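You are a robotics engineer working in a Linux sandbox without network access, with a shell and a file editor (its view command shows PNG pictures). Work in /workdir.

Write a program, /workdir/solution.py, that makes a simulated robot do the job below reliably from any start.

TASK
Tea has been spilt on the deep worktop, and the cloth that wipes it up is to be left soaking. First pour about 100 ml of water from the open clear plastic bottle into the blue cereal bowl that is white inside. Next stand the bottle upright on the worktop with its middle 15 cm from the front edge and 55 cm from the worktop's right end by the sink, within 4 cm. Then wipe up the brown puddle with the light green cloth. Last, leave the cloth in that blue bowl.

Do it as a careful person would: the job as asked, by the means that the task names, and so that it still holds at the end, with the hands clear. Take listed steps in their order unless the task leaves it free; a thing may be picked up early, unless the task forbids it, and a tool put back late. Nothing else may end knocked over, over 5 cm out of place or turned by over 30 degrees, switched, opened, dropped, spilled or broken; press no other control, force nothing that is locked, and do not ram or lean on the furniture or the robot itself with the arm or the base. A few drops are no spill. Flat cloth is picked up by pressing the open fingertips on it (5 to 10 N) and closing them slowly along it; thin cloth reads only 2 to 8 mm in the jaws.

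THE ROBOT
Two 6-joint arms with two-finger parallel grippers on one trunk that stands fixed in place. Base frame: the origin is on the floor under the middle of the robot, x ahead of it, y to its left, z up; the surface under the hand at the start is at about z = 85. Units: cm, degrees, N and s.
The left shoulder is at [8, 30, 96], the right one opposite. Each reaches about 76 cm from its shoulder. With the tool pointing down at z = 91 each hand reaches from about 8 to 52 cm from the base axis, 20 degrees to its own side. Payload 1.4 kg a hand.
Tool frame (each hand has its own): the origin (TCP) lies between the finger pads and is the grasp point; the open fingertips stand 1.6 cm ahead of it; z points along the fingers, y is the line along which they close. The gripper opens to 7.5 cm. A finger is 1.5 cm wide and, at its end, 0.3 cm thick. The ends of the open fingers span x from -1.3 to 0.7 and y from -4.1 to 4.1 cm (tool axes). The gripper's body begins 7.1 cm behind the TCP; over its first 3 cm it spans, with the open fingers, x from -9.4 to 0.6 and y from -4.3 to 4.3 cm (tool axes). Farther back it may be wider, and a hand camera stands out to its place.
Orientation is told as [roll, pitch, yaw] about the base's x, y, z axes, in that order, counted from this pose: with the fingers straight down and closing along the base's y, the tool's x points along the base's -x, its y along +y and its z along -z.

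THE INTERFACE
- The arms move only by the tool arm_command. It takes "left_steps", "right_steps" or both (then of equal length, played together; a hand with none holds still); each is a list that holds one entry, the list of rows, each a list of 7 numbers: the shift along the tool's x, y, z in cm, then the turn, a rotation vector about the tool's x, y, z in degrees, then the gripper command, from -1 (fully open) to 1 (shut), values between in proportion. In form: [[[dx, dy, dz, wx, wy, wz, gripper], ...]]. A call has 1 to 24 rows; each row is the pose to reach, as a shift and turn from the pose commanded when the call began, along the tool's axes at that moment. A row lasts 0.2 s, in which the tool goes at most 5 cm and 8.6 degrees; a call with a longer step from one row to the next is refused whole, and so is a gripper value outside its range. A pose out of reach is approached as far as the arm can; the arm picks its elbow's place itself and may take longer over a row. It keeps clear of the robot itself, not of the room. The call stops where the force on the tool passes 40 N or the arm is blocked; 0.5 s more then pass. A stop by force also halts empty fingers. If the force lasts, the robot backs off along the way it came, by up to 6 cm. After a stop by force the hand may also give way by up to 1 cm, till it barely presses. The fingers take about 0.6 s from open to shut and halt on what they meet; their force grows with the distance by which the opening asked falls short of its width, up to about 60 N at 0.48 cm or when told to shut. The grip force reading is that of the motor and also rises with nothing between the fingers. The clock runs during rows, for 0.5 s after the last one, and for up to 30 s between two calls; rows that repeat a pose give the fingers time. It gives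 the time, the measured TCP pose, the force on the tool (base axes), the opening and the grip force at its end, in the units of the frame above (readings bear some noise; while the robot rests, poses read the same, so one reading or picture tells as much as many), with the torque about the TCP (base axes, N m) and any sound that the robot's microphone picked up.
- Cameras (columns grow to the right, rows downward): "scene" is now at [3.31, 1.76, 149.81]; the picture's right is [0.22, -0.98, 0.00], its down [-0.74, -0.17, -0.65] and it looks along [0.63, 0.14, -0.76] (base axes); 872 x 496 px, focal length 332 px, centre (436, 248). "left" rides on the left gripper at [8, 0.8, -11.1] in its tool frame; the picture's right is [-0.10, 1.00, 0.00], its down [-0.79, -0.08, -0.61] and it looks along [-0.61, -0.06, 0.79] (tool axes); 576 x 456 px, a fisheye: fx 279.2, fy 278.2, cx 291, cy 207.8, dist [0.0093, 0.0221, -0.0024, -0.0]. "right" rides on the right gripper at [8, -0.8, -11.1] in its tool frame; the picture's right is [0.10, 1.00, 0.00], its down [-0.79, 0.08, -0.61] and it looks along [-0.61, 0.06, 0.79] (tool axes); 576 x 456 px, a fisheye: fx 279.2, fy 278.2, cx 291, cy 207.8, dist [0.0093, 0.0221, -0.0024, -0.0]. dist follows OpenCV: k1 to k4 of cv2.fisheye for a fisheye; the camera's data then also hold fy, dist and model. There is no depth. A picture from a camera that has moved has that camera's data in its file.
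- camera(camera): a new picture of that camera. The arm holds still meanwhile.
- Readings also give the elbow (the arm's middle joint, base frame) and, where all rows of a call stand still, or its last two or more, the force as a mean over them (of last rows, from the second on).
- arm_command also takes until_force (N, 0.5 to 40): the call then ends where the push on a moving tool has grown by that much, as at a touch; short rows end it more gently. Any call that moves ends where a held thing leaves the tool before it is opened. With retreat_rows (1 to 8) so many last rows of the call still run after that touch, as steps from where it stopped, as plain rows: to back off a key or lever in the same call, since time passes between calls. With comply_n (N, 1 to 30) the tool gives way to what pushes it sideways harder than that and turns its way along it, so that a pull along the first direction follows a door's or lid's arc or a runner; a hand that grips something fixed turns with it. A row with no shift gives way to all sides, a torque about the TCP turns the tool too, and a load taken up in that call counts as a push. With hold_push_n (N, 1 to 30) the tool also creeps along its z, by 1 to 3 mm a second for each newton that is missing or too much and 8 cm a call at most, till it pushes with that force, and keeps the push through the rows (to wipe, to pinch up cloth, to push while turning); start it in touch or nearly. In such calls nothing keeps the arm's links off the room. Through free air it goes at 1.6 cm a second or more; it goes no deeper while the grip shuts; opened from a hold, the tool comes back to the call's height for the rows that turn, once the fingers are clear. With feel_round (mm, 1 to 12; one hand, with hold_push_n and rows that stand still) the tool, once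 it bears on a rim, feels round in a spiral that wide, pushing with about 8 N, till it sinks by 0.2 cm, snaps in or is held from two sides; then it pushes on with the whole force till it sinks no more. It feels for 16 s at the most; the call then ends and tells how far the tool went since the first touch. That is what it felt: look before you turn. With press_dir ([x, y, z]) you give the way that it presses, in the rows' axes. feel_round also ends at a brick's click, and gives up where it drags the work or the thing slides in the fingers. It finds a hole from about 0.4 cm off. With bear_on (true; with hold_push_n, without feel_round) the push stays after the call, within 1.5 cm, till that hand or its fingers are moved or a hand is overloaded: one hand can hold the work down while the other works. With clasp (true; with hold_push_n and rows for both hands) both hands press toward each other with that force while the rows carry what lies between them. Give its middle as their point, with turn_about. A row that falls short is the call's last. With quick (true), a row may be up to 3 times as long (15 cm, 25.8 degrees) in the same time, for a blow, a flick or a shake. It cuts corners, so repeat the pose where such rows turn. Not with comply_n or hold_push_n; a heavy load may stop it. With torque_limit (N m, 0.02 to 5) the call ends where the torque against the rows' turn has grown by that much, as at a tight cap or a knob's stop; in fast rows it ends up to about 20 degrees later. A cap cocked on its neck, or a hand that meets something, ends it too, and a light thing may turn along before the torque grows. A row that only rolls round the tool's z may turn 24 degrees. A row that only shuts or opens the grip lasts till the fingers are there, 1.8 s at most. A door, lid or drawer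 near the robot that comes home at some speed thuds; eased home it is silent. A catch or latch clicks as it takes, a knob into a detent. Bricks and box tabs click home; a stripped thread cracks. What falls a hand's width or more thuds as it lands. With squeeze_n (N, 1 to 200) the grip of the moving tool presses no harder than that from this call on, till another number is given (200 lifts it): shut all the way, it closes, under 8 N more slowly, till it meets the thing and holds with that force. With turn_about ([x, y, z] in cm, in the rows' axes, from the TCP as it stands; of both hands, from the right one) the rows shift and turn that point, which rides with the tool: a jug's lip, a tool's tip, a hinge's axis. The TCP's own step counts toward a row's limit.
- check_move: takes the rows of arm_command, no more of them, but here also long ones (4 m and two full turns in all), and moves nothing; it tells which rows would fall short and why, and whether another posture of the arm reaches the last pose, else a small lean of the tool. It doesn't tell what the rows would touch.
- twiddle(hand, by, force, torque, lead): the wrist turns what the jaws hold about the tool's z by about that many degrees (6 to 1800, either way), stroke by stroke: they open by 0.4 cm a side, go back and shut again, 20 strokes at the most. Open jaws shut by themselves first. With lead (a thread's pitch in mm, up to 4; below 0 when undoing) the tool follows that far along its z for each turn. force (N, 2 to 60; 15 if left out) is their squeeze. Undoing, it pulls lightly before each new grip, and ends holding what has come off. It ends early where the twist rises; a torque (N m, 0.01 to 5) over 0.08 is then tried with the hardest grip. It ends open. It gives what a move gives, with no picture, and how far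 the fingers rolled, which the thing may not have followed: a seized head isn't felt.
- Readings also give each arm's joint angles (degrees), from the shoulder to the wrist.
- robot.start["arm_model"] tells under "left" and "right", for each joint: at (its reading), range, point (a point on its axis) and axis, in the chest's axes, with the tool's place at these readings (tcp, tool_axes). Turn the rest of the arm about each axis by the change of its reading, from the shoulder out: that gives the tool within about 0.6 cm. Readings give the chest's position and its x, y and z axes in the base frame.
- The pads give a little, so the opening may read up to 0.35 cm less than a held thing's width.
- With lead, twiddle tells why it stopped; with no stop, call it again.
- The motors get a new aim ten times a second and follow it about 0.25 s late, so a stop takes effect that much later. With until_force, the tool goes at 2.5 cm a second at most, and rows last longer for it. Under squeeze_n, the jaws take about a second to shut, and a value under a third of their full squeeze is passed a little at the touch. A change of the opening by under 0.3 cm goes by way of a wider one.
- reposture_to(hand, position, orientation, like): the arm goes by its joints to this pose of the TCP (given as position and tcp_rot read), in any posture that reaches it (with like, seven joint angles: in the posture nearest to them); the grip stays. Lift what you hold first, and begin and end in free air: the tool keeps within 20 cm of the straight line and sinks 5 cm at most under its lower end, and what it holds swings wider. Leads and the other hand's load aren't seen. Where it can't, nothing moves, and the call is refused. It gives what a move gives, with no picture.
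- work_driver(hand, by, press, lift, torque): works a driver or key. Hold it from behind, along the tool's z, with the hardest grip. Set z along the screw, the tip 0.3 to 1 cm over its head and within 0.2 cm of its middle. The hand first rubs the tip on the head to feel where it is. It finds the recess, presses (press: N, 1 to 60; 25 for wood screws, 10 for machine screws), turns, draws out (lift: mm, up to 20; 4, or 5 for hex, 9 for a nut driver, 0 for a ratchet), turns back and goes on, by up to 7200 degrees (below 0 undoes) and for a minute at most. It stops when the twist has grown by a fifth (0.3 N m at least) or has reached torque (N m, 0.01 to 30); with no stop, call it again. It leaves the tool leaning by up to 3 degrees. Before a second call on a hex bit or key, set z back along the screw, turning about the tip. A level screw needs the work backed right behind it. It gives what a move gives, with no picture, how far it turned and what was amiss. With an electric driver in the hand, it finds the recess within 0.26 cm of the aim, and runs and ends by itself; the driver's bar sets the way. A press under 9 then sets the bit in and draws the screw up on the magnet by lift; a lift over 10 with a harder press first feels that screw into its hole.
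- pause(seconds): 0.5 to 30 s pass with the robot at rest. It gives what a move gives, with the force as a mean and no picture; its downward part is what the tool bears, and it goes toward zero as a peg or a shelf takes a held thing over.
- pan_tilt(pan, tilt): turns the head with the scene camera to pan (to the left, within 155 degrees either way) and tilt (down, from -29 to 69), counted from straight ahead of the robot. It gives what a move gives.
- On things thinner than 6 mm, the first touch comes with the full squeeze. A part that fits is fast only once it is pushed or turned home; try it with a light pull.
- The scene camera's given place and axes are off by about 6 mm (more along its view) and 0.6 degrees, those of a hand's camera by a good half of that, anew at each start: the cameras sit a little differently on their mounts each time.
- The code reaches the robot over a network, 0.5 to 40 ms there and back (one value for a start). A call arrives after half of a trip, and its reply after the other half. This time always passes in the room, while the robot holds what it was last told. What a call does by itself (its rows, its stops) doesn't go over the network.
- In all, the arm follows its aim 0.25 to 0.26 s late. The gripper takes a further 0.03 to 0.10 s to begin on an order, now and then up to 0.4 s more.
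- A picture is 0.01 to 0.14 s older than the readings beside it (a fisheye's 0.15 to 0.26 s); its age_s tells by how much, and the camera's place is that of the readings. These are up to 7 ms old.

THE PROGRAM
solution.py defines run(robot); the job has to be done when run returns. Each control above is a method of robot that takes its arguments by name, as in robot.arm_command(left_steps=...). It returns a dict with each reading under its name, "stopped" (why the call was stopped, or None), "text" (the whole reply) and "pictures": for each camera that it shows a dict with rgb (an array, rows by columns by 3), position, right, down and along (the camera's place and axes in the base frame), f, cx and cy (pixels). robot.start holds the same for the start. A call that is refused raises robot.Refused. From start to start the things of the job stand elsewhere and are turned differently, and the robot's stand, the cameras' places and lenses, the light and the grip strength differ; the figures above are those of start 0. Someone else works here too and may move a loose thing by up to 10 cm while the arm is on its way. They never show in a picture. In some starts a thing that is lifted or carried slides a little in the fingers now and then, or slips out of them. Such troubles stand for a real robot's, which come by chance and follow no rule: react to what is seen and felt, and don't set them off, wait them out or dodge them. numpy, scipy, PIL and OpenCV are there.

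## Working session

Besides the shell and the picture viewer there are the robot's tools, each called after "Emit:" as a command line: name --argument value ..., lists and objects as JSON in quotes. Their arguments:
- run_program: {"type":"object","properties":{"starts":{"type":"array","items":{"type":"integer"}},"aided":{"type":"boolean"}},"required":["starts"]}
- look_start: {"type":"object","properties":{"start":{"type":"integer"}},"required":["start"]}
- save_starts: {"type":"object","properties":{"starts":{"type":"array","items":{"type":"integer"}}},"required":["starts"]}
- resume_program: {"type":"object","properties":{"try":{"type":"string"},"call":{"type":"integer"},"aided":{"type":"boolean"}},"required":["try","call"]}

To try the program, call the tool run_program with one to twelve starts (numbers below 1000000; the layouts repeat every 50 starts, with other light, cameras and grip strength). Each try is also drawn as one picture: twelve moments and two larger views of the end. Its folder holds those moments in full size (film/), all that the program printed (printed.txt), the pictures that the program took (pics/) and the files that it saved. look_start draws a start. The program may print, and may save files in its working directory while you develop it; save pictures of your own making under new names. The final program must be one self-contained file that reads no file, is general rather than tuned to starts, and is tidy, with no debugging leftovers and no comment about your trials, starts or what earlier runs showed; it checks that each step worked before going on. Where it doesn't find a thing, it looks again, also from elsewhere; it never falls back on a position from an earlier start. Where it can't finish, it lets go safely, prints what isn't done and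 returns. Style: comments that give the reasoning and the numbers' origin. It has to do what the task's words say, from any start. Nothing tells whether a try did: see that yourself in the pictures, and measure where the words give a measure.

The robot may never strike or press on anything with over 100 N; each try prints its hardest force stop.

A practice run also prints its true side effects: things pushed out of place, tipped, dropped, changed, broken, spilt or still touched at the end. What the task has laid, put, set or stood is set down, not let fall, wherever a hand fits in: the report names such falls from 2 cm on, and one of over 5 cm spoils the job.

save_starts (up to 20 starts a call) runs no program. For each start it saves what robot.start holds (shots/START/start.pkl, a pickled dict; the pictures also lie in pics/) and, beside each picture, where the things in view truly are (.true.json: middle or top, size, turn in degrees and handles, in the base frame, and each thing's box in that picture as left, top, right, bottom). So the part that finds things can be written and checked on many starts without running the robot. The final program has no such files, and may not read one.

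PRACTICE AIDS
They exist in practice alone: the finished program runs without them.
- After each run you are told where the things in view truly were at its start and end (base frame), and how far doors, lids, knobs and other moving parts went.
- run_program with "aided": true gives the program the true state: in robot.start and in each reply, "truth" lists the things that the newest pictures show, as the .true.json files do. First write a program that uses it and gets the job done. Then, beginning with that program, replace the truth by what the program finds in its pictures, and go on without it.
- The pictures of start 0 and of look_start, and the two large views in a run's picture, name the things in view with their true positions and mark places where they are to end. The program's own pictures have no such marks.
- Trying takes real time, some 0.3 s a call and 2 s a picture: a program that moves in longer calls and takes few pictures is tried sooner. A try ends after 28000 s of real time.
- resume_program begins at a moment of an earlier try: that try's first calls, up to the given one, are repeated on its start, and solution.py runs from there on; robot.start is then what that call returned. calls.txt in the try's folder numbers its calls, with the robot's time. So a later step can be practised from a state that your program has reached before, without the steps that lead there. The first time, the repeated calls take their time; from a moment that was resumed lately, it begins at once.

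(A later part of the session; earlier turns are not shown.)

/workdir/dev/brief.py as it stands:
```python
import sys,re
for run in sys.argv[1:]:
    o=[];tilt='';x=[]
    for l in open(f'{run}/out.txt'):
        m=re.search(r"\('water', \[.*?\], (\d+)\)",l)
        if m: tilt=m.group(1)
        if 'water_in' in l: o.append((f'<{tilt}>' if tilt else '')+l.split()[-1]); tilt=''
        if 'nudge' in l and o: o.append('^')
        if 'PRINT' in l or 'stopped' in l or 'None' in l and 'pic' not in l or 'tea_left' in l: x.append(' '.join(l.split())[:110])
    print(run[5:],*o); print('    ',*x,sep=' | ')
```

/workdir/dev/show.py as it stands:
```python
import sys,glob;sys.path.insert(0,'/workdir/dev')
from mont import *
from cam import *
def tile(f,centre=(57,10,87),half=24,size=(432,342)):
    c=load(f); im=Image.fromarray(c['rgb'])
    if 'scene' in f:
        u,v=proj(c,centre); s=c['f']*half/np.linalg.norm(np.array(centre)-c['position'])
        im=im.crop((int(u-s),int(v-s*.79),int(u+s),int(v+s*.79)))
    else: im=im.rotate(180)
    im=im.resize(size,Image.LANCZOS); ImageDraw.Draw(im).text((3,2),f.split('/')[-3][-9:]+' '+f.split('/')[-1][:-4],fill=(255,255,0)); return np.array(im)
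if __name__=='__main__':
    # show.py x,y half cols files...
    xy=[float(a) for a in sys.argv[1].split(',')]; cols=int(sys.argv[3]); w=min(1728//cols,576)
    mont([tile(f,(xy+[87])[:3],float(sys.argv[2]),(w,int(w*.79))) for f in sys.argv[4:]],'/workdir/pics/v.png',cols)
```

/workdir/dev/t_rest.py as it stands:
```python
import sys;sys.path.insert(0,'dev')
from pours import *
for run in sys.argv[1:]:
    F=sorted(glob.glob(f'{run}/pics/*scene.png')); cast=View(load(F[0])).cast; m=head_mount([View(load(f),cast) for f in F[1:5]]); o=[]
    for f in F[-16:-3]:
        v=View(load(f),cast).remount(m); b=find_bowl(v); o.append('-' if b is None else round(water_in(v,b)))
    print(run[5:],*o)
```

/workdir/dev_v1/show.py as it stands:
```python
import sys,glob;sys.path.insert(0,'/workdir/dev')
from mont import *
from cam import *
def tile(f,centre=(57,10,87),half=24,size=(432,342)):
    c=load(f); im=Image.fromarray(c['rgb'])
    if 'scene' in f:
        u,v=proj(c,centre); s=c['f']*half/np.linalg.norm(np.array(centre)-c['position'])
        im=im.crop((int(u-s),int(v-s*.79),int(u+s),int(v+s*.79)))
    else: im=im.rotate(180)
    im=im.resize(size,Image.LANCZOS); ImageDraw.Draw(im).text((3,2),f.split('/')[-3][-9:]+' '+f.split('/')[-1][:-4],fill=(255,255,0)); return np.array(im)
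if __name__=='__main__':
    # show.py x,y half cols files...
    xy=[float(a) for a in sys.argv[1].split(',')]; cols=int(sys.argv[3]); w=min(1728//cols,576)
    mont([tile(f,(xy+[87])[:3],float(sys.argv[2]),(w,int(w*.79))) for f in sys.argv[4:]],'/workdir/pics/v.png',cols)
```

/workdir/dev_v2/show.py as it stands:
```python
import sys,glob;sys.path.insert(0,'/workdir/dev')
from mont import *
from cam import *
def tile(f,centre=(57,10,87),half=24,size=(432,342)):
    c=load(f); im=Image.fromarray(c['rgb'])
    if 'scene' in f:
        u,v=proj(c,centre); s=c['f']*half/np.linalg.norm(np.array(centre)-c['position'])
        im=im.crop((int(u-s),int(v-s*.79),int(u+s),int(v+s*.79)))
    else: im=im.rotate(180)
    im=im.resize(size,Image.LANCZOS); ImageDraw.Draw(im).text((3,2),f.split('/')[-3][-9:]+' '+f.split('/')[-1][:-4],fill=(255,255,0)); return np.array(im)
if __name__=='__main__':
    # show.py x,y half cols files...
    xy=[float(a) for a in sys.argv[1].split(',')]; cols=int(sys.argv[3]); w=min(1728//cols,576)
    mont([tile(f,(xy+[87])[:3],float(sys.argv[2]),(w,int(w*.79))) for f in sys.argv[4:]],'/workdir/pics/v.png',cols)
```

Emit:
run_program --starts '[51,102,154,205,256,307,363,414,465,516,568,619]' --aided true

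```text
start 51: the program ran to its end; ended at 172 s after 165 calls; force stops 0; side effects: none; picture: runs/018_start51/film.png
truly, at the start (base frame, cm): water bottle middle [66.5, -33.4, 95.6], turned -175.0 degrees; cereal bowl middle [59.2, -8.6, 88.4], turned 65.0 degrees; deep worktop top [75.0, -6.0, 85.0], turned -90.0 degrees; light green cloth middle [67.8, 9.9, 86.2], its own corners [[71.5, 17.6, 85.4], [75.4, 11.4, 85.3], [71.4, 14.2, 86.7], [73.8, 16.0, 85.3]], 31% lying open; lid middle [43.0, -15.0, 85.6], turned -90.0 degrees; top left drawer middle [58.1, 44.0, 68.3], slid to 0.0 (shut 0.0, open 42.0); mug middle [67.5, -47.5, 89.7], turned 110.0 degrees; bin handle middle [73.6, 33.0, 94.6], turned to -0.0 degrees (shut 0.0, open 147.0); top right drawer middle [58.1, -8.0, 68.3], slid to 0.0 (shut 0.0, open 42.0); bin pedal middle [75.3, 33.0, 87.1], turned to -0.0 degrees (shut 0.0, open 7.0); teaspoon middle [68.5, -58.5, 85.7], turned -5.0 degrees; bin liner middle [80.9, 32.8, 102.0]; pedal bin middle [83.5, 33.0, 98.6], turned -90.0 degrees; milk jug middle [78.5, -52.5, 90.0], turned 10.0 degrees; spray bottle middle [68.5, 63.5, 98.5], turned -110.0 degrees
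truly, at the end (base frame, cm): water bottle middle [49.9, -30.1, 95.6], turned -171.0 degrees; cereal bowl middle [59.2, -8.6, 88.4], turned 65.0 degrees; deep worktop top [75.0, -6.0, 85.0], turned -90.0 degrees; light green cloth middle [58.9, -8.4, 88.9], its own corners [[62.9, -9.7, 86.7], [65.6, -8.5, 90.5], [61.4, -5.6, 88.4], [62.5, -7.3, 86.4]], 17% lying open; lid middle [43.0, -15.0, 85.6], turned -90.0 degrees; mug middle [67.5, -47.5, 89.7], turned 110.0 degrees; top left drawer middle [58.1, 44.0, 68.3], slid to 0.0 (shut 0.0, open 42.0); bin handle middle [73.6, 33.0, 94.6], turned to -0.0 degrees (shut 0.0, open 147.0); spray bottle middle [68.5, 63.5, 98.5], turned -110.0 degrees; bin pedal middle [75.3, 33.0, 87.1], turned to -0.0 degrees (shut 0.0, open 7.0); teaspoon middle [68.5, -58.5, 85.7], turned -5.0 degrees
truly, parts that move: top left drawer slides from 0 (shut) to 420 (open) mm: 0 at the start, 0 to 0 on the way, 0 at the end; bin handle turns from 0 (shut) to 147 (open) degrees: -0 at the start, -0 to -0 on the way, -0 at the end; top right drawer slides from 0 (shut) to 420 (open) mm: 0 at the start, 0 to 0 on the way, 0 at the end; bin pedal turns from 0 (shut) to 7 (open) degrees: -0 at the start, -0 to -0 on the way, -0 at the end; soap dispenser pump slides from 0 (shut) to 13 (open) mm: -0 at the start, -0 to -0 on the way, -0 at the end; kitchen scale tare button slides from 0 (shut) to 2 (open) mm: -0 at the start, -0 to -0 on the way, -0 at the end; kettle switch turns from 0 (shut) to 14 (open) degrees: 0 at the start, 0 to 0 on the way, 0 at the end; kettle lid turns from 0 (shut) to 82 (open) degrees: -0 at the start, -0 to -0 on the way, -0 at the end
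Setback: stopped in row 8 (left hand): the held thing left the tool; the commanded pose is now the measured one.
Done, with 98 ml in the bowl.

start 102: the program ran to its end; ended at 153 s after 162 calls; force stops 0; side effects: none; picture: runs/018_start102/film.png
truly, at the start (base frame, cm): water bottle middle [58.2, -27.9, 95.6], turned 2.0 degrees; cereal bowl middle [59.8, -3.9, 88.4], turned 5.0 degrees; deep worktop top [75.0, -1.0, 85.0], turned -90.0 degrees; light green cloth middle [67.8, 14.9, 86.2], its own corners [[71.5, 22.6, 85.4], [75.4, 16.4, 85.3], [71.4, 19.2, 86.7], [73.8, 21.0, 85.3]], 31% lying open; lid middle [43.0, -10.0, 85.6], turned -90.0 degrees; mug middle [67.5, -42.5, 89.7], turned 110.0 degrees; top left drawer middle [58.1, 49.0, 68.3], slid to 0.0 (shut 0.0, open 42.0); bin handle middle [73.6, 38.0, 94.6], turned to -0.0 degrees (shut 0.0, open 147.0); bin pedal middle [75.3, 38.0, 87.1], turned to -0.0 degrees (shut 0.0, open 7.0); top right drawer middle [58.1, -3.0, 68.3], slid to 0.0 (shut 0.0, open 42.0); teaspoon middle [68.5, -53.5, 85.7], turned -5.0 degrees; milk jug middle [78.5, -47.5, 90.0], turned 10.0 degrees; bin liner middle [80.9, 37.8, 102.0]; pedal bin middle [83.5, 38.0, 98.6], turned -90.0 degrees
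truly, at the end (base frame, cm): water bottle middle [49.6, -25.1, 95.6], turned 3.0 degrees; cereal bowl middle [59.8, -3.9, 88.4], turned 5.0 degrees; deep worktop top [75.0, -1.0, 85.0], turned -90.0 degrees; light green cloth middle [59.4, -3.4, 88.6], its own corners [[62.8, -2.7, 86.1], [64.7, -4.9, 87.7], [62.2, -0.3, 89.4], [63.7, -1.2, 87.5]], 17% lying open; mug middle [67.5, -42.5, 89.7], turned 110.0 degrees; lid middle [43.0, -10.0, 85.6], turned -90.0 degrees; top left drawer middle [58.1, 49.0, 68.3], slid to 0.0 (shut 0.0, open 42.0); bin handle middle [73.6, 38.0, 94.6], turned to -0.0 degrees (shut 0.0, open 147.0); teaspoon middle [68.5, -53.5, 85.7], turned -5.0 degrees; bin pedal middle [75.3, 38.0, 87.1], turned to -0.0 degrees (shut 0.0, open 7.0); measuring jug middle [68.5, -68.5, 92.2], turned -90.0 degrees; spray bottle middle [68.5, 68.5, 98.5], turned -110.0 degrees
truly, parts that move: top left drawer slides from 0 (shut) to 420 (open) mm: 0 at the start, 0 to 0 on the way, 0 at the end; bin handle turns from 0 (shut) to 147 (open) degrees: -0 at the start, -0 to -0 on the way, -0 at the end; bin pedal turns from 0 (shut) to 7 (open) degrees: -0 at the start, -0 to -0 on the way, -0 at the end; top right drawer slides from 0 (shut) to 420 (open) mm: 0 at the start, 0 to 0 on the way, 0 at the end; soap dispenser pump slides from 0 (shut) to 13 (open) mm: -0 at the start, -0 to -0 on the way, -0 at the end; kettle switch turns from 0 (shut) to 14 (open) degrees: 0 at the start, 0 to 0 on the way, 0 at the end; kitchen scale tare button slides from 0 (shut) to 2 (open) mm: -0 at the start, -0 to -0 on the way, -0 at the end; pedal bin lid turns from 0 (shut) to 76 (open) degrees: -0 at the start, -0 to -0 on the way, -0 at the end
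Done, with 97 ml in the bowl.

start 154: the program ran to its end; ended at 154 s after 195 calls; force stops 0; side effects: none; picture: runs/018_start154/film.png
truly, at the start (base frame, cm): water bottle middle [55.0, -28.0, 95.6], turned 45.0 degrees; cereal bowl middle [52.2, -9.6, 88.4], turned -53.0 degrees; deep worktop top [70.0, -6.0, 85.0], turned -90.0 degrees; light green cloth middle [62.8, 9.9, 86.2], its own corners [[66.5, 17.6, 85.4], [70.4, 11.4, 85.3], [66.4, 14.2, 86.7], [68.8, 16.0, 85.3]], 31% lying open; lid middle [38.0, -15.0, 85.6], turned -90.0 degrees; top left drawer middle [53.1, 44.0, 68.3], slid to 0.0 (shut 0.0, open 42.0); bin handle middle [68.6, 33.0, 94.6], turned to -0.0 degrees (shut 0.0, open 147.0); bin pedal middle [70.3, 33.0, 87.1], turned to -0.0 degrees (shut 0.0, open 7.0); top right drawer middle [53.1, -8.0, 68.3], slid to 0.0 (shut 0.0, open 42.0); mug middle [62.5, -47.5, 89.7], turned 110.0 degrees; bin liner middle [75.9, 32.8, 102.0]; pedal bin middle [78.5, 33.0, 98.6], turned -90.0 degrees; spray bottle middle [63.5, 63.5, 98.5], turned -110.0 degrees
truly, at the end (base frame, cm): water bottle middle [44.4, -29.9, 95.6], turned 44.0 degrees; cereal bowl middle [52.2, -9.6, 88.4], turned -53.0 degrees; deep worktop top [70.0, -6.0, 85.0], turned -90.0 degrees; light green cloth middle [52.0, -9.0, 88.8], its own corners [[55.3, -8.7, 86.1], [57.2, -10.2, 87.7], [54.7, -6.0, 89.0], [55.7, -7.7, 86.8]], 17% lying open; mug middle [62.5, -47.5, 89.7], turned 110.0 degrees; lid middle [38.0, -15.0, 85.6], turned -90.0 degrees; bin handle middle [68.6, 33.0, 94.6], turned to -0.0 degrees (shut 0.0, open 147.0); top left drawer middle [53.1, 44.0, 68.3], slid to 0.0 (shut 0.0, open 42.0); spray bottle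 middle [63.5, 63.5, 98.5], turned -110.0 degrees; bin pedal middle [70.3, 33.0, 87.1], turned to -0.0 degrees (shut 0.0, open 7.0); teaspoon middle [63.5, -58.5, 85.7], turned -5.0 degrees; spray bottle trigger middle [64.8, 66.9, 107.5], turned to -0.0 degrees (shut 0.0, open 20.0); bin liner middle [75.9, 32.8, 102.0]; milk jug middle [73.5, -52.5, 90.0], turned 10.0 degrees; measuring jug middle [63.5, -73.5, 92.2], turned -90.0 degrees; pedal bin middle [78.5, 33.0, 98.6], turned -90.0 degrees
truly, parts that move: top left drawer slides from 0 (shut) to 420 (open) mm: 0 at the start, 0 to 0 on the way, 0 at the end; bin handle turns from 0 (shut) to 147 (open) degrees: -0 at the start, -0 to -0 on the way, -0 at the end; bin pedal turns from 0 (shut) to 7 (open) degrees: -0 at the start, -0 to -0 on the way, -0 at the end; top right drawer slides from 0 (shut) to 420 (open) mm: 0 at the start, 0 to 0 on the way, 0 at the end; soap dispenser pump slides from 0 (shut) to 13 (open) mm: -0 at the start, -0 to -0 on the way, -0 at the end; spray bottle trigger turns from 0 (shut) to 20 (open) degrees: -0 at the start, -0 to -0 on the way, -0 at the end; kitchen scale tare button slides from 0 (shut) to 2 (open) mm: -0 at the start, -0 to -0 on the way, -0 at the end; pedal bin lid turns from 0 (shut) to 76 (open) degrees: -0 at the start, -0 to -0 on the way, -0 at the end
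Done, with 104 ml in the bowl.

start 205: the program ran to its end; ended at 173 s after 211 calls; force stops 0; side effects: none; picture: runs/018_start205/film.png
truly, at the start (base frame, cm): water bottle middle [70.0, -16.5, 95.6], turned 33.0 degrees; cereal bowl middle [58.9, -0.3, 88.4], turned 102.0 degrees; deep worktop top [75.0, 4.0, 85.0], turned -90.0 degrees; light green cloth middle [67.8, 19.9, 86.2], its own corners [[71.5, 27.6, 85.4], [75.4, 21.4, 85.3], [71.4, 24.2, 86.7], [73.8, 26.0, 85.3]], 31% lying open; lid middle [43.0, -5.0, 85.6], turned -90.0 degrees; mug middle [67.5, -37.5, 89.7], turned 110.0 degrees; teaspoon middle [68.5, -48.5, 85.7], turned -5.0 degrees; top left drawer middle [58.1, 54.0, 68.3], slid to 0.0 (shut 0.0, open 42.0); bin handle middle [73.6, 43.0, 94.6], turned to -0.0 degrees (shut 0.0, open 147.0); bin pedal middle [75.3, 43.0, 87.1], turned to -0.0 degrees (shut 0.0, open 7.0); top right drawer middle [58.1, 2.0, 68.3], slid to 0.0 (shut 0.0, open 42.0); milk jug middle [78.5, -42.5, 90.0], turned 10.0 degrees; kitchen scale tare button middle [80.9, -34.0, 86.9], slid to -0.0 (shut 0.0, open 0.2); measuring jug middle [68.5, -63.5, 92.2], turned -90.0 degrees; bin liner middle [80.9, 42.8, 102.0]
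truly, at the end (base frame, cm): water bottle middle [49.9, -20.0, 95.6], turned 33.0 degrees; cereal bowl middle [58.9, -0.3, 88.4], turned 102.0 degrees; deep worktop top [75.0, 4.0, 85.0], turned -90.0 degrees; light green cloth middle [58.4, 0.3, 88.4], its own corners [[61.7, 1.4, 86.3], [64.8, 0.2, 89.1], [61.4, 3.3, 89.2], [62.2, 2.6, 87.2]], 17% lying open; mug middle [67.5, -37.5, 89.7], turned 110.0 degrees; bin handle middle [73.6, 43.0, 94.6], turned to -0.0 degrees (shut 0.0, open 147.0); top left drawer middle [58.1, 54.0, 68.3], slid to 0.0 (shut 0.0, open 42.0); teaspoon middle [68.5, -48.5, 85.7], turned -5.0 degrees; measuring jug middle [68.5, -63.5, 92.2], turned -90.0 degrees; bin pedal middle [75.3, 43.0, 87.1], turned to -0.0 degrees (shut 0.0, open 7.0); lid middle [43.0, -5.0, 85.6], turned -90.0 degrees
truly, parts that move: top left drawer slides from 0 (shut) to 420 (open) mm: 0 at the start, 0 to 0 on the way, 0 at the end; bin handle turns from 0 (shut) to 147 (open) degrees: -0 at the start, -0 to -0 on the way, -0 at the end; bin pedal turns from 0 (shut) to 7 (open) degrees: -0 at the start, -0 to -0 on the way, -0 at the end; top right drawer slides from 0 (shut) to 420 (open) mm: 0 at the start, 0 to 0 on the way, 0 at the end; kitchen scale tare button slides from 0 (shut) to 2 (open) mm: -0 at the start, -0 to -0 on the way, -0 at the end; soap dispenser pump slides from 0 (shut) to 13 (open) mm: -0 at the start, -0 to -0 on the way, -0 at the end; kettle switch turns from 0 (shut) to 14 (open) degrees: 0 at the start, 0 to 0 on the way, 0 at the end; pedal bin lid turns from 0 (shut) to 76 (open) degrees: -0 at the start, -0 to -0 on the way, -0 at the end
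Done, with 109 ml in the bowl.

start 256: the program ran to its end; ended at 150 s after 164 calls; force stops 0; side effects: none; picture: runs/018_start256/film.png
truly, at the start (base frame, cm): water bottle middle [52.0, -24.7, 95.6], turned 162.0 degrees; cereal bowl middle [50.9, -6.3, 88.4], turned 97.0 degrees; deep worktop top [70.0, -1.0, 85.0], turned -90.0 degrees; light green cloth middle [62.8, 14.9, 86.2], its own corners [[66.5, 22.6, 85.4], [70.4, 16.4, 85.3], [66.4, 19.2, 86.7], [68.8, 21.0, 85.3]], 31% lying open; lid middle [38.0, -10.0, 85.6], turned -90.0 degrees; bin handle middle [68.6, 38.0, 94.6], turned to -0.0 degrees (shut 0.0, open 147.0); top left drawer middle [53.1, 49.0, 68.3], slid to 0.0 (shut 0.0, open 42.0); bin pedal middle [70.3, 38.0, 87.1], turned to -0.0 degrees (shut 0.0, open 7.0); mug middle [62.5, -42.5, 89.7], turned 110.0 degrees; bin liner middle [75.9, 37.8, 102.0]; pedal bin middle [78.5, 38.0, 98.6], turned -90.0 degrees; top right drawer middle [53.1, -3.0, 68.3], slid to 0.0 (shut 0.0, open 42.0); teaspoon middle [63.5, -53.5, 85.7], turned -5.0 degrees
truly, at the end (base frame, cm): water bottle middle [44.8, -25.4, 95.6], turned 163.0 degrees; cereal bowl middle [50.9, -6.3, 88.4], turned 97.0 degrees; deep worktop top [70.0, -1.0, 85.0], turned -90.0 degrees; light green cloth middle [50.6, -5.7, 88.7], its own corners [[53.8, -5.1, 86.2], [56.5, -7.2, 88.5], [53.6, -3.7, 89.1], [54.7, -3.0, 87.7]], 17% lying open; mug middle [62.5, -42.5, 89.7], turned 110.0 degrees; bin handle middle [68.6, 38.0, 94.6], turned to -0.0 degrees (shut 0.0, open 147.0); top left drawer middle [53.1, 49.0, 68.3], slid to 0.0 (shut 0.0, open 42.0); teaspoon middle [63.5, -53.5, 85.7], turned -5.0 degrees; lid middle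 [38.0, -10.0, 85.6], turned -90.0 degrees; bin pedal middle [70.3, 38.0, 87.1], turned to -0.0 degrees (shut 0.0, open 7.0); measuring jug middle [63.5, -68.5, 92.2], turned -90.0 degrees; spray bottle middle [63.5, 68.5, 98.5], turned -110.0 degrees; milk jug middle [73.5, -47.5, 90.0], turned 10.0 degrees; bin liner middle [75.9, 37.8, 102.0]; pedal bin middle [78.5, 38.0, 98.6], turned -90.0 degrees
truly, parts that move: bin handle turns from 0 (shut) to 147 (open) degrees: -0 at the start, -0 to -0 on the way, -0 at the end; top left drawer slides from 0 (shut) to 420 (open) mm: 0 at the start, 0 to 0 on the way, 0 at the end; bin pedal turns from 0 (shut) to 7 (open) degrees: -0 at the start, -0 to -0 on the way, -0 at the end; top right drawer slides from 0 (shut) to 420 (open) mm: 0 at the start, 0 to 0 on the way, 0 at the end; kitchen scale tare button slides from 0 (shut) to 2 (open) mm: -0 at the start, -0 to -0 on the way, -0 at the end; soap dispenser pump slides from 0 (shut) to 13 (open) mm: -0 at the start, -0 to -0 on the way, -0 at the end; pedal bin lid turns from 0 (shut) to 76 (open) degrees: -0 at the start, -0 to -0 on the way, -0 at the end; middle right drawer slides from 0 (shut) to 420 (open) mm: 0 at the start, 0 to 0 on the way, 0 at the end
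Done, with 104 ml in the bowl.

start 307: the program ran to its end; ended at 153 s after 191 calls; force stops 0; side effects: none; picture: runs/018_start307/film.png
truly, at the start (base frame, cm): water bottle middle [58.9, -21.9, 95.6], turned -150.0 degrees; cereal bowl middle [56.4, 1.3, 88.4], turned 28.0 degrees; deep worktop top [70.0, 4.0, 85.0], turned -90.0 degrees; light green cloth middle [62.8, 19.9, 86.2], its own corners [[66.5, 27.6, 85.4], [70.4, 21.4, 85.3], [66.4, 24.2, 86.7], [68.8, 26.0, 85.3]], 31% lying open; mug middle [62.5, -37.5, 89.7], turned 110.0 degrees; lid middle [38.0, -5.0, 85.6], turned -90.0 degrees; bin handle middle [68.6, 43.0, 94.6], turned to -0.0 degrees (shut 0.0, open 147.0); teaspoon middle [63.5, -48.5, 85.7], turned -5.0 degrees; bin pedal middle [70.3, 43.0, 87.1], turned to -0.0 degrees (shut 0.0, open 7.0); top left drawer middle [53.1, 54.0, 68.3], slid to 0.0 (shut 0.0, open 42.0); milk jug middle [73.5, -42.5, 90.0], turned 10.0 degrees; kitchen scale tare button middle [75.9, -34.0, 86.9], slid to -0.0 (shut 0.0, open 0.2); top right drawer middle [53.1, 2.0, 68.3], slid to 0.0 (shut 0.0, open 42.0); bin liner middle [75.9, 42.8, 102.0]; measuring jug middle [63.5, -63.5, 92.2], turned -90.0 degrees; pedal bin middle [78.5, 43.0, 98.6], turned -90.0 degrees
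truly, at the end (base frame, cm): water bottle middle [44.7, -19.7, 95.6], turned -148.0 degrees; cereal bowl middle [56.4, 1.3, 88.4], turned 28.0 degrees; deep worktop top [70.0, 4.0, 85.0], turned -90.0 degrees; light green cloth middle [56.3, 1.7, 88.7], its own corners [[59.6, 1.8, 86.1], [61.6, 0.7, 88.1], [59.3, 5.1, 89.4], [60.6, 3.2, 87.4]], 17% lying open; mug middle [62.5, -37.5, 89.7], turned 110.0 degrees; bin handle middle [68.6, 43.0, 94.6], turned to -0.0 degrees (shut 0.0, open 147.0); teaspoon middle [63.5, -48.5, 85.7], turned -5.0 degrees; measuring jug middle [63.5, -63.5, 92.2], turned -90.0 degrees; top left drawer middle [53.1, 54.0, 68.3], slid to 0.0 (shut 0.0, open 42.0); bin pedal middle [70.3, 43.0, 87.1], turned to -0.0 degrees (shut 0.0, open 7.0); bin liner middle [75.9, 42.8, 102.0]; milk jug middle [73.5, -42.5, 90.0], turned 10.0 degrees; lid middle [38.0, -5.0, 85.6], turned -90.0 degrees; pedal bin middle [78.5, 43.0, 98.6], turned -90.0 degrees; spray bottle middle [63.5, 73.5, 98.5], turned -110.0 degrees
truly, parts that move: bin handle turns from 0 (shut) to 147 (open) degrees: -0 at the start, -0 to -0 on the way, -0 at the end; bin pedal turns from 0 (shut) to 7 (open) degrees: -0 at the start, -0 to -0 on the way, -0 at the end; top left drawer slides from 0 (shut) to 420 (open) mm: 0 at the start, 0 to 0 on the way, 0 at the end; kitchen scale tare button slides from 0 (shut) to 2 (open) mm: -0 at the start, -0 to -0 on the way, -0 at the end; top right drawer slides from 0 (shut) to 420 (open) mm: 0 at the start, 0 to 0 on the way, 0 at the end; kettle switch turns from 0 (shut) to 14 (open) degrees: 0 at the start, 0 to 0 on the way, 0 at the end; soap dispenser pump slides from 0 (shut) to 13 (open) mm: -0 at the start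, -0 to -0 on the way, -0 at the end; pedal bin lid turns from 0 (shut) to 76 (open) degrees: -0 at the start, -0 to -0 on the way, -0 at the end
Done, with 105 ml in the bowl.

start 363: the program ran to its end; ended at 157 s after 176 calls; force stops 0; side effects: none; picture: runs/018_start363/film.png
truly, at the start (base frame, cm): water bottle middle [56.6, -25.1, 95.6], turned 78.0 degrees; cereal bowl middle [57.8, -4.1, 88.4], turned -86.0 degrees; deep worktop top [75.0, -1.0, 85.0], turned -90.0 degrees; light green cloth middle [67.8, 14.9, 86.2], its own corners [[71.5, 22.6, 85.4], [75.4, 16.4, 85.3], [71.4, 19.2, 86.7], [73.8, 21.0, 85.3]], 31% lying open; lid middle [43.0, -10.0, 85.6], turned -90.0 degrees; mug middle [67.5, -42.5, 89.7], turned 110.0 degrees; top left drawer middle [58.1, 49.0, 68.3], slid to 0.0 (shut 0.0, open 42.0); bin handle middle [73.6, 38.0, 94.6], turned to -0.0 degrees (shut 0.0, open 147.0); bin pedal middle [75.3, 38.0, 87.1], turned to -0.0 degrees (shut 0.0, open 7.0); top right drawer middle [58.1, -3.0, 68.3], slid to 0.0 (shut 0.0, open 42.0); teaspoon middle [68.5, -53.5, 85.7], turned -5.0 degrees; milk jug middle [78.5, -47.5, 90.0], turned 10.0 degrees; kitchen scale tare button middle [80.9, -39.0, 86.9], slid to -0.0 (shut 0.0, open 0.2); bin liner middle [80.9, 37.8, 102.0]; pedal bin middle [83.5, 38.0, 98.6], turned -90.0 degrees
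truly, at the end (base frame, cm): water bottle middle [50.3, -25.2, 95.6], turned 79.0 degrees; cereal bowl middle [57.8, -4.1, 88.4], turned -86.0 degrees; deep worktop top [75.0, -1.0, 85.0], turned -90.0 degrees; light green cloth middle [57.8, -3.5, 88.6], its own corners [[60.7, -2.8, 86.1], [64.4, -3.9, 91.4], [60.7, -0.3, 89.7], [61.4, -1.8, 87.1]], 18% lying open; mug middle [67.5, -42.5, 89.7], turned 110.0 degrees; lid middle [43.0, -10.0, 85.6], turned -90.0 degrees; top left drawer middle [58.1, 49.0, 68.3], slid to 0.0 (shut 0.0, open 42.0); bin handle middle [73.6, 38.0, 94.6], turned to -0.0 degrees (shut 0.0, open 147.0); teaspoon middle [68.5, -53.5, 85.7], turned -5.0 degrees; bin pedal middle [75.3, 38.0, 87.1], turned to -0.0 degrees (shut 0.0, open 7.0); measuring jug middle [68.5, -68.5, 92.2], turned -90.0 degrees; spray bottle middle [68.5, 68.5, 98.5], turned -110.0 degrees
truly, parts that move: top left drawer slides from 0 (shut) to 420 (open) mm: 0 at the start, 0 to 0 on the way, 0 at the end; bin handle turns from 0 (shut) to 147 (open) degrees: -0 at the start, -0 to -0 on the way, -0 at the end; bin pedal turns from 0 (shut) to 7 (open) degrees: -0 at the start, -0 to -0 on the way, -0 at the end; top right drawer slides from 0 (shut) to 420 (open) mm: 0 at the start, 0 to 0 on the way, 0 at the end; kitchen scale tare button slides from 0 (shut) to 2 (open) mm: -0 at the start, -0 to -0 on the way, -0 at the end; soap dispenser pump slides from 0 (shut) to 13 (open) mm: -0 at the start, -0 to -0 on the way, -0 at the end; kettle switch turns from 0 (shut) to 14 (open) degrees: 0 at the start, 0 to 0 on the way, 0 at the end; pedal bin lid turns from 0 (shut) to 76 (open) degrees: -0 at the start, -0 to -0 on the way, -0 at the end
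Done, with 105 ml in the bowl.

start 414: the program ran to its end; ended at 182 s after 194 calls; force stops 0; side effects: none; picture: runs/018_start414/film.png
truly, at the start (base frame, cm): water bottle middle [64.7, -34.9, 95.6], turned 11.0 degrees; cereal bowl middle [59.9, -14.3, 88.4], turned 40.0 degrees; deep worktop top [75.0, -6.0, 85.0], turned -90.0 degrees; light green cloth middle [67.8, 9.9, 86.2], its own corners [[71.5, 17.6, 85.4], [75.4, 11.4, 85.3], [71.4, 14.2, 86.7], [73.8, 16.0, 85.3]], 31% lying open; top left drawer middle [58.1, 44.0, 68.3], slid to 0.0 (shut 0.0, open 42.0); bin handle middle [73.6, 33.0, 94.6], turned to -0.0 degrees (shut 0.0, open 147.0); bin pedal middle [75.3, 33.0, 87.1], turned to -0.0 degrees (shut 0.0, open 7.0); mug middle [67.5, -47.5, 89.7], turned 110.0 degrees; bin liner middle [80.9, 32.8, 102.0]; teaspoon middle [68.5, -58.5, 85.7], turned -5.0 degrees; pedal bin middle [83.5, 33.0, 98.6], turned -90.0 degrees; measuring jug middle [68.5, -73.5, 92.2], turned -90.0 degrees; spray bottle middle [68.5, 63.5, 98.5], turned -110.0 degrees; bench cupboard door middle [38.9, -58.8, 45.3], turned to 0.0 degrees (shut 0.0, open 105.0)
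truly, at the end (base frame, cm): water bottle middle [48.8, -30.1, 95.6], turned 17.0 degrees; cereal bowl middle [59.9, -14.3, 88.4], turned 40.0 degrees; deep worktop top [75.0, -6.0, 85.0], turned -90.0 degrees; light green cloth middle [60.2, -13.9, 88.8], its own corners [[63.0, -13.4, 86.1], [66.7, -14.4, 91.8], [62.9, -11.0, 89.0], [63.8, -13.0, 87.0]], 17% lying open; lid middle [43.0, -15.0, 85.6], turned -90.0 degrees; mug middle [67.5, -47.5, 89.7], turned 110.0 degrees; top left drawer middle [58.1, 44.0, 68.3], slid to 0.0 (shut 0.0, open 42.0); bin handle middle [73.6, 33.0, 94.6], turned to -0.0 degrees (shut 0.0, open 147.0); spray bottle middle [68.5, 63.5, 98.5], turned -110.0 degrees; teaspoon middle [68.5, -58.5, 85.7], turned -5.0 degrees; bin pedal middle [75.3, 33.0, 87.1], turned to -0.0 degrees (shut 0.0, open 7.0)
truly, parts that move: top left drawer slides from 0 (shut) to 420 (open) mm: 0 at the start, 0 to 0 on the way, 0 at the end; bin handle turns from 0 (shut) to 147 (open) degrees: -0 at the start, -0 to -0 on the way, -0 at the end; bin pedal turns from 0 (shut) to 7 (open) degrees: -0 at the start, -0 to -0 on the way, -0 at the end; bench cupboard door turns from 0 (shut) to 105 (open) degrees: 0 at the start, 0 to 0 on the way, 0 at the end; top right drawer slides from 0 (shut) to 420 (open) mm: 0 at the start, 0 to 0 on the way, 0 at the end; soap dispenser pump slides from 0 (shut) to 13 (open) mm: -0 at the start, -0 to -0 on the way, -0 at the end; kettle switch turns from 0 (shut) to 14 (open) degrees: 0 at the start, 0 to 0 on the way, 0 at the end; kitchen scale tare button slides from 0 (shut) to 2 (open) mm: -0 at the start, -0 to -0 on the way, -0 at the end
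Setback: stopped in row 8 (left hand): the held thing left the tool; the commanded pose is now the measured one.
Done, with 105 ml in the bowl.

start 465: the program ran to its end; ended at 152 s after 167 calls; force stops 0; side effects: none; picture: runs/018_start465/film.png
truly, at the start (base frame, cm): water bottle middle [62.5, -26.0, 95.6], turned 36.0 degrees; cereal bowl middle [63.0, -4.3, 88.4], turned 134.0 degrees; deep worktop top [70.0, -1.0, 85.0], turned -90.0 degrees; light green cloth middle [62.8, 14.9, 86.2], its own corners [[66.5, 22.6, 85.4], [70.4, 16.4, 85.3], [66.4, 19.2, 86.7], [68.8, 21.0, 85.3]], 31% lying open; lid middle [38.0, -10.0, 85.6], turned -90.0 degrees; mug middle [62.5, -42.5, 89.7], turned 110.0 degrees; bin handle middle [68.6, 38.0, 94.6], turned to -0.0 degrees (shut 0.0, open 147.0); bin pedal middle [70.3, 38.0, 87.1], turned to -0.0 degrees (shut 0.0, open 7.0); teaspoon middle [63.5, -53.5, 85.7], turned -5.0 degrees; top right drawer middle [53.1, -3.0, 68.3], slid to 0.0 (shut 0.0, open 42.0); milk jug middle [73.5, -47.5, 90.0], turned 10.0 degrees; kitchen scale tare button middle [75.9, -39.0, 86.9], slid to -0.0 (shut 0.0, open 0.2); bin liner middle [75.9, 37.8, 102.0]; pedal bin middle [78.5, 38.0, 98.6], turned -90.0 degrees; soap dispenser middle [79.0, -12.5, 91.8], turned 0.0 degrees; soap dispenser pump middle [78.0, -12.5, 100.8], slid to -0.0 (shut 0.0, open 1.3)
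truly, at the end (base frame, cm): water bottle middle [44.8, -25.2, 95.6], turned 36.0 degrees; cereal bowl middle [63.0, -4.3, 88.4], turned 134.0 degrees; deep worktop top [70.0, -1.0, 85.0], turned -90.0 degrees; light green cloth middle [63.4, -3.8, 88.9], its own corners [[67.0, -2.0, 87.4], [68.5, -4.7, 88.4], [66.8, -0.7, 89.1], [66.6, 0.5, 90.4]], 18% lying open; mug middle [62.5, -42.5, 89.7], turned 110.0 degrees; bin handle middle [68.6, 38.0, 94.6], turned to -0.0 degrees (shut 0.0, open 147.0); top left drawer middle [53.1, 49.0, 68.3], slid to 0.0 (shut 0.0, open 42.0); bin pedal middle [70.3, 38.0, 87.1], turned to -0.0 degrees (shut 0.0, open 7.0); lid middle [38.0, -10.0, 85.6], turned -90.0 degrees; teaspoon middle [63.5, -53.5, 85.7], turned -5.0 degrees; measuring jug middle [63.5, -68.5, 92.2], turned -90.0 degrees; spray bottle middle [63.5, 68.5, 98.5], turned -110.0 degrees; bin liner middle [75.9, 37.8, 102.0]; milk jug middle [73.5, -47.5, 90.0], turned 10.0 degrees; pedal bin middle [78.5, 38.0, 98.6], turned -90.0 degrees; spray bottle trigger middle [64.8, 71.9, 107.5], turned to -0.0 degrees (shut 0.0, open 20.0)
truly, parts that move: bin handle turns from 0 (shut) to 147 (open) degrees: -0 at the start, -0 to -0 on the way, -0 at the end; bin pedal turns from 0 (shut) to 7 (open) degrees: -0 at the start, -0 to -0 on the way, -0 at the end; top right drawer slides from 0 (shut) to 420 (open) mm: 0 at the start, 0 to 0 on the way, 0 at the end; kitchen scale tare button slides from 0 (shut) to 2 (open) mm: -0 at the start, -0 to -0 on the way, -0 at the end; soap dispenser pump slides from 0 (shut) to 13 (open) mm: -0 at the start, -0 to -0 on the way, -0 at the end; top left drawer slides from 0 (shut) to 420 (open) mm: 0 at the start,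 0 to 0 on the way, 0 at the end; kettle switch turns from 0 (shut) to 14 (open) degrees: 0 at the start, 0 to 0 on the way, 0 at the end; hand vacuum power button slides from 0 (shut) to 2 (open) mm: -0 at the start, -0 to -0 on the way, -0 at the end
Done, with 107 ml in the bowl.

start 516: the program ran to its end; ended at 156 s after 176 calls; force stops 0; side effects: none; picture: runs/018_start516/film.png
truly, at the start (base frame, cm): water bottle middle [62.1, -28.5, 95.6], turned 12.0 degrees; cereal bowl middle [57.1, -2.6, 88.4], turned -47.0 degrees; deep worktop top [70.0, -1.0, 85.0], turned -90.0 degrees; light green cloth middle [62.8, 14.9, 86.2], its own corners [[66.5, 22.6, 85.4], [70.4, 16.4, 85.3], [66.4, 19.2, 86.7], [68.8, 21.0, 85.3]], 31% lying open; lid middle [38.0, -10.0, 85.6], turned -90.0 degrees; mug middle [62.5, -42.5, 89.7], turned 110.0 degrees; bin handle middle [68.6, 38.0, 94.6], turned to -0.0 degrees (shut 0.0, open 147.0); top left drawer middle [53.1, 49.0, 68.3], slid to 0.0 (shut 0.0, open 42.0); bin pedal middle [70.3, 38.0, 87.1], turned to -0.0 degrees (shut 0.0, open 7.0); teaspoon middle [63.5, -53.5, 85.7], turned -5.0 degrees; top right drawer middle [53.1, -3.0, 68.3], slid to 0.0 (shut 0.0, open 42.0); milk jug middle [73.5, -47.5, 90.0], turned 10.0 degrees; kitchen scale tare button middle [75.9, -39.0, 86.9], slid to -0.0 (shut 0.0, open 0.2); bin liner middle [75.9, 37.8, 102.0]; pedal bin middle [78.5, 38.0, 98.6], turned -90.0 degrees; soap dispenser middle [79.0, -12.5, 91.8], turned 0.0 degrees
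truly, at the end (base frame, cm): water bottle middle [44.7, -25.1, 95.6], turned 19.0 degrees; cereal bowl middle [57.1, -2.6, 88.4], turned -47.0 degrees; deep worktop top [70.0, -1.0, 85.0], turned -90.0 degrees; light green cloth middle [57.2, -2.1, 88.7], its own corners [[60.3, -2.0, 86.1], [62.2, -2.7, 87.8], [59.9, 1.1, 89.2], [60.9, -0.5, 87.1]], 17% lying open; mug middle [62.5, -42.5, 89.7], turned 110.0 degrees; bin handle middle [68.6, 38.0, 94.6], turned to -0.0 degrees (shut 0.0, open 147.0); top left drawer middle [53.1, 49.0, 68.3], slid to 0.0 (shut 0.0, open 42.0); teaspoon middle [63.5, -53.5, 85.7], turned -5.0 degrees; lid middle [38.0, -10.0, 85.6], turned -90.0 degrees; bin pedal middle [70.3, 38.0, 87.1], turned to -0.0 degrees (shut 0.0, open 7.0); measuring jug middle [63.5, -68.5, 92.2], turned -90.0 degrees; spray bottle middle [63.5, 68.5, 98.5], turned -110.0 degrees; bin liner middle [75.9, 37.8, 102.0]; milk jug middle [73.5, -47.5, 90.0], turned 10.0 degrees; pedal bin middle [78.5, 38.0, 98.6], turned -90.0 degrees
truly, parts that move: bin handle turns from 0 (shut) to 147 (open) degrees: -0 at the start, -0 to -0 on the way, -0 at the end; top left drawer slides from 0 (shut) to 420 (open) mm: 0 at the start, 0 to 0 on the way, 0 at the end; bin pedal turns from 0 (shut) to 7 (open) degrees: -0 at the start, -0 to -0 on the way, -0 at the end; top right drawer slides from 0 (shut) to 420 (open) mm: 0 at the start, 0 to 0 on the way, 0 at the end; kitchen scale tare button slides from 0 (shut) to 2 (open) mm: -0 at the start, -0 to -0 on the way, -0 at the end; soap dispenser pump slides from 0 (shut) to 13 (open) mm: -0 at the start, -0 to -0 on the way, -0 at the end; kettle switch turns from 0 (shut) to 14 (open) degrees: 0 at the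 start, 0 to 0 on the way, 0 at the end; pedal bin lid turns from 0 (shut) to 76 (open) degrees: -0 at the start, -0 to -0 on the way, -0 at the end
Done, with 102 ml in the bowl.

start 568: the program ran to its end; ended at 144 s after 162 calls; force stops 0; side effects: none; picture: runs/018_start568/film.png
truly, at the start (base frame, cm): water bottle middle [57.1, -21.5, 95.6], turned -25.0 degrees; cereal bowl middle [54.4, -5.4, 88.4], turned 174.0 degrees; deep worktop top [75.0, -6.0, 85.0], turned -90.0 degrees; light green cloth middle [67.8, 9.9, 86.2], its own corners [[71.5, 17.6, 85.4], [75.4, 11.4, 85.3], [71.4, 14.2, 86.7], [73.8, 16.0, 85.3]], 31% lying open; lid middle [43.0, -15.0, 85.6], turned -90.0 degrees; top left drawer middle [58.1, 44.0, 68.3], slid to 0.0 (shut 0.0, open 42.0); mug middle [67.5, -47.5, 89.7], turned 110.0 degrees; bin handle middle [73.6, 33.0, 94.6], turned to -0.0 degrees (shut 0.0, open 147.0); top right drawer middle [58.1, -8.0, 68.3], slid to 0.0 (shut 0.0, open 42.0); bin pedal middle [75.3, 33.0, 87.1], turned to -0.0 degrees (shut 0.0, open 7.0); teaspoon middle [68.5, -58.5, 85.7], turned -5.0 degrees; bin liner middle [80.9, 32.8, 102.0]; kitchen scale tare button middle [80.9, -44.0, 86.9], slid to -0.0 (shut 0.0, open 0.2); pedal bin middle [83.5, 33.0, 98.6], turned -90.0 degrees; milk jug middle [78.5, -52.5, 90.0], turned 10.0 degrees; spray bottle middle [68.5, 63.5, 98.5], turned -110.0 degrees
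truly, at the end (base frame, cm): water bottle middle [49.4, -29.8, 95.6], turned -35.0 degrees; cereal bowl middle [54.4, -5.4, 88.4], turned 174.0 degrees; deep worktop top [75.0, -6.0, 85.0], turned -90.0 degrees; light green cloth middle [53.9, -4.7, 88.7], its own corners [[56.5, -3.0, 86.1], [60.4, -4.6, 89.6], [56.2, -2.1, 88.9], [57.0, -1.8, 87.2]], 18% lying open; lid middle [43.0, -15.0, 85.6], turned -90.0 degrees; mug middle [67.5, -47.5, 89.7], turned 110.0 degrees; top left drawer middle [58.1, 44.0, 68.3], slid to 0.0 (shut 0.0, open 42.0); bin handle middle [73.6, 33.0, 94.6], turned to -0.0 degrees (shut 0.0, open 147.0); spray bottle middle [68.5, 63.5, 98.5], turned -110.0 degrees; bin pedal middle [75.3, 33.0, 87.1], turned to -0.0 degrees (shut 0.0, open 7.0); teaspoon middle [68.5, -58.5, 85.7], turned -5.0 degrees
truly, parts that move: top left drawer slides from 0 (shut) to 420 (open) mm: 0 at the start, 0 to 0 on the way, 0 at the end; bin handle turns from 0 (shut) to 147 (open) degrees: -0 at the start, -0 to -0 on the way, -0 at the end; top right drawer slides from 0 (shut) to 420 (open) mm: 0 at the start, 0 to 0 on the way, 0 at the end; bin pedal turns from 0 (shut) to 7 (open) degrees: -0 at the start, -0 to -0 on the way, -0 at the end; kitchen scale tare button slides from 0 (shut) to 2 (open) mm: -0 at the start, -0 to -0 on the way, -0 at the end; soap dispenser pump slides from 0 (shut) to 13 (open) mm: -0 at the start, -0 to -0 on the way, -0 at the end; pedal bin lid turns from 0 (shut) to 76 (open) degrees: -0 at the start, -0 to -0 on the way, -0 at the end; spray bottle trigger turns from 0 (shut) to 20 (open) degrees: -0 at the start, -0 to -0 on the way, -0 at the end
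Done, with 102 ml in the bowl.

start 619: the program ran to its end; ended at 155 s after 180 calls; force stops 0; side effects: none; picture: runs/018_start619/film.png
truly, at the start (base frame, cm): water bottle middle [54.5, -25.5, 95.6], turned 62.0 degrees; cereal bowl middle [59.0, -2.6, 88.4], turned -100.0 degrees; deep worktop top [70.0, -1.0, 85.0], turned -90.0 degrees; light green cloth middle [62.8, 14.9, 86.2], its own corners [[66.5, 22.6, 85.4], [70.4, 16.4, 85.3], [66.4, 19.2, 86.7], [68.8, 21.0, 85.3]], 31% lying open; lid middle [38.0, -10.0, 85.6], turned -90.0 degrees; bin handle middle [68.6, 38.0, 94.6], turned to -0.0 degrees (shut 0.0, open 147.0); top left drawer middle [53.1, 49.0, 68.3], slid to 0.0 (shut 0.0, open 42.0); bin pedal middle [70.3, 38.0, 87.1], turned to -0.0 degrees (shut 0.0, open 7.0); mug middle [62.5, -42.5, 89.7], turned 110.0 degrees; bin liner middle [75.9, 37.8, 102.0]; pedal bin middle [78.5, 38.0, 98.6], turned -90.0 degrees; top right drawer middle [53.1, -3.0, 68.3], slid to 0.0 (shut 0.0, open 42.0); teaspoon middle [63.5, -53.5, 85.7], turned -5.0 degrees
truly, at the end (base frame, cm): water bottle middle [44.4, -25.2, 95.6], turned 64.0 degrees; cereal bowl middle [59.0, -2.6, 88.4], turned -100.0 degrees; deep worktop top [70.0, -1.0, 85.0], turned -90.0 degrees; light green cloth middle [58.9, -2.1, 88.7], its own corners [[62.7, -1.2, 86.8], [65.1, -3.1, 89.6], [61.4, 0.4, 89.5], [63.0, 0.6, 87.8]], 18% lying open; mug middle [62.5, -42.5, 89.7], turned 110.0 degrees; bin handle middle [68.6, 38.0, 94.6], turned to -0.0 degrees (shut 0.0, open 147.0); top left drawer middle [53.1, 49.0, 68.3], slid to 0.0 (shut 0.0, open 42.0); lid middle [38.0, -10.0, 85.6], turned -90.0 degrees; teaspoon middle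 [63.5, -53.5, 85.7], turned -5.0 degrees; bin pedal middle [70.3, 38.0, 87.1], turned to -0.0 degrees (shut 0.0, open 7.0); measuring jug middle [63.5, -68.5, 92.2], turned -90.0 degrees; spray bottle middle [63.5, 68.5, 98.5], turned -110.0 degrees; bin liner middle [75.9, 37.8, 102.0]; milk jug middle [73.5, -47.5, 90.0], turned 10.0 degrees; pedal bin middle [78.5, 38.0, 98.6], turned -90.0 degrees
truly, parts that move: bin handle turns from 0 (shut) to 147 (open) degrees: -0 at the start, -0 to -0 on the way, -0 at the end; top left drawer slides from 0 (shut) to 420 (open) mm: 0 at the start, 0 to 0 on the way, 0 at the end; bin pedal turns from 0 (shut) to 7 (open) degrees: -0 at the start, -0 to -0 on the way, -0 at the end; top right drawer slides from 0 (shut) to 420 (open) mm: 0 at the start, 0 to 0 on the way, 0 at the end; kitchen scale tare button slides from 0 (shut) to 2 (open) mm: -0 at the start, -0 to -0 on the way, -0 at the end; soap dispenser pump slides from 0 (shut) to 13 (open) mm: -0 at the start, -0 to -0 on the way, -0 at the end; pedal bin lid turns from 0 (shut) to 76 (open) degrees: -0 at the start, -0 to -0 on the way, -0 at the end
Done, with 112 ml in the bowl.
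```

```bash
cd /workdir && python3 dev/brief.py runs/018_* 2>&1 | sed -E 's/(<[0-9]+>)?0\/0 //g; s/(\^ )+/^ /g' | cut -c1-330; python3 dev/t_rest.py runs/018_* 2>&1 | cut -c1-100; F=""; for d in runs/018_*; do F="$F $(ls $d/pics/*scene.png | tail -1)"; done; python3 dev/show.py 52,5 27 4 $F
```

```text
018_start102 ^ 0/24 23/23 ^ <82>27/39 33/38 43/47 ^ <82>50/48 58/61 68/64 68/71 ^ <83>70/71 <83>70/73 82/88 <62>97/92 ^
     | tea_left (0, '') | PRINT Done, with 97 ml in the bowl.
018_start154 ^ 23/23 34/31 40/39 ^ <82>48/42 <82>52/48 60/49 ^ <83>63/58 77/66 77/64 82/71 ^ 84/74 80/67 87/79 85/79 85/79 ^ 87/80 <83>88/82 88/79 90/82 <60>104/100 ^
     | tea_left (0, '') | PRINT Done, with 104 ml in the bowl.
018_start205 ^ 0/23 23/23 ^ <82>23/34 39/23 <82>47/54 ^ <82>50/45 58/58 56/64 ^ <83>63/61 71/74 <83>71/79 79/71 ^ <83>76/74 76/71 77/70 ^ 80/82 87/84 85/93 ^ <62>107/109 ^ ^
     | [35] t=33.8 nudge r [-0.1 -0.02 -2.7 ] [-0.7 2.6 0.3] ['stopped in row 4 (right hand): the arm was blocked; th | tea_left (0, '') | PRINT Done, with 109 ml in the bowl.
018_start256 ^ 23/23 25/23 32/38 ^ <82>44/42 <82>49/49 64/60 68/63 <83>73/71 ^ <83>77/76 84/80 87/82 87/90 <62>104/104
     | tea_left (0, '') | PRINT Done, with 104 ml in the bowl.
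018_start307 ^ <81>23/23 23/23 ^ <82>25/23 44/31 44/44 ^ <82>48/44 61/56 64/66 71/64 ^ 70/61 73/70 <82>74/23 ^ <83>74/23 85/76 87/80 <83>87/23 ^ 85/23 90/23 <60>105/104
     | tea_left (0, '') | PRINT Done, with 105 ml in the bowl.
018_start363 ^ <81>23/0 24/23 <81>33/28 ^ <82>49/40 <82>52/49 <82>60/56 ^ <83>67/58 74/73 84/66 85/76 85/82 ^ <83>85/80 88/80 90/84 <61>105/100
     | tea_left (0, '') | PRINT Done, with 105 ml in the bowl.
018_start414 ^ <81>23/0 33/25 37/27 ^ <82>47/25 49/47 <82>61/45 ^ <83>63/52 76/49 73/79 84/61 84/61 <83>84/0 ^ <83>85/68 <83>84/68 87/73 ^ <83>92/73 <61>105/98 ^ ^
     | [165] t=115.8 nudge l [ 0.08 -0.05 0.23] [-0.1 -0.4 -0.1] ['stopped in row 8 (left hand): the held thing left  | PRINT Setback: stopped in row 8 (left hand): the held thing left the tool; the commanded pose is now the measu | tea_left (0, '') | PRINT Done, with 105 ml in the bowl.
018_start465 ^ 23/23 <81>30/23 ^ 23/29 37/32 38/47 ^ <82>43/56 <82>49/67 58/70 67/74 ^ <83>64/71 74/77 84/85 79/87 87/95 <62>97/107
     | tea_left (0, '') | PRINT Done, with 107 ml in the bowl.
018_start51 ^ <81>0/23 23/23 31/24 ^ <82>33/40 39/39 <82>43/45 ^ <83>50/23 <83>67/67 79/82 80/23 88/92 <62>98/97 ^
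     | [136] t=105.3 nudge l [ 0.1 -0.11 0.1 ] [-0.1 -0.4 -0.1] ['stopped in row 8 (left hand): the held thing left t | PRINT Setback: stopped in row 8 (left hand): the held thing left the tool; the commanded pose is now the measu | tea_left (0, '') | PRINT Done, with 98 ml in the bowl.
018_start516 ^ <81>23/23 23/23 ^ <81>23/23 33/23 36/43 ^ <82>40/48 52/60 54/56 ^ 57/57 67/68 <82>71/76 74/79 79/82 82/82 ^ <83>80/79 82/85 84/90 <62>102/98 ^
     | tea_left (0, '') | PRINT Done, with 102 ml in the bowl.
018_start568 ^ <81>0/23 24/32 37/43 ^ <82>45/38 49/43 <82>53/48 ^ <83>61/60 74/67 71/66 90/80 <61>102/97
     | tea_left (0, '') | PRINT Done, with 102 ml in the bowl.
018_start619 ^ 23/0 29/23 <81>30/27 ^ <83>42/42 54/48 63/53 <83>67/64 ^ <83>74/58 <83>74/67 84/73 84/73 84/74 ^ 84/76 88/79 87/80 88/77 ^ 95/87 <62>112/105
     | tea_left (0, '') | PRINT Done, with 112 ml in the bowl.
018_start102 71 85 98 97 95 97 95 95 95 97 95 95 95
018_start154 93 92 105 105 104 105 105 104 105 105 105 105 105
018_start205 88 87 107 107 109 109 109 107 107 107 109 107 109
018_start256 88 88 105 105 104 102 104 104 104 104 104 104 104
018_start307 90 95 107 107 105 105 105 105 105 105 105 105 105
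018_start363 92 93 105 105 105 105 105 105 105 105 105 105 105
018_start414 107 107 105 107 107 107 107 107 105 107 105 105 107
018_start465 80 87 98 98 97 97 97 97 97 97 97 97 97
018_start51 98 100 98 98 100 100 100 100 100 100 100 98 100
018_start516 82 84 102 102 102 100 102 102 100 102 102 102 102
018_start568 74 92 104 104 104 102 102 104 102 104 104 102 104
018_start619 90 93 114 114 112 112 112 112 112 112 112 112 112
```

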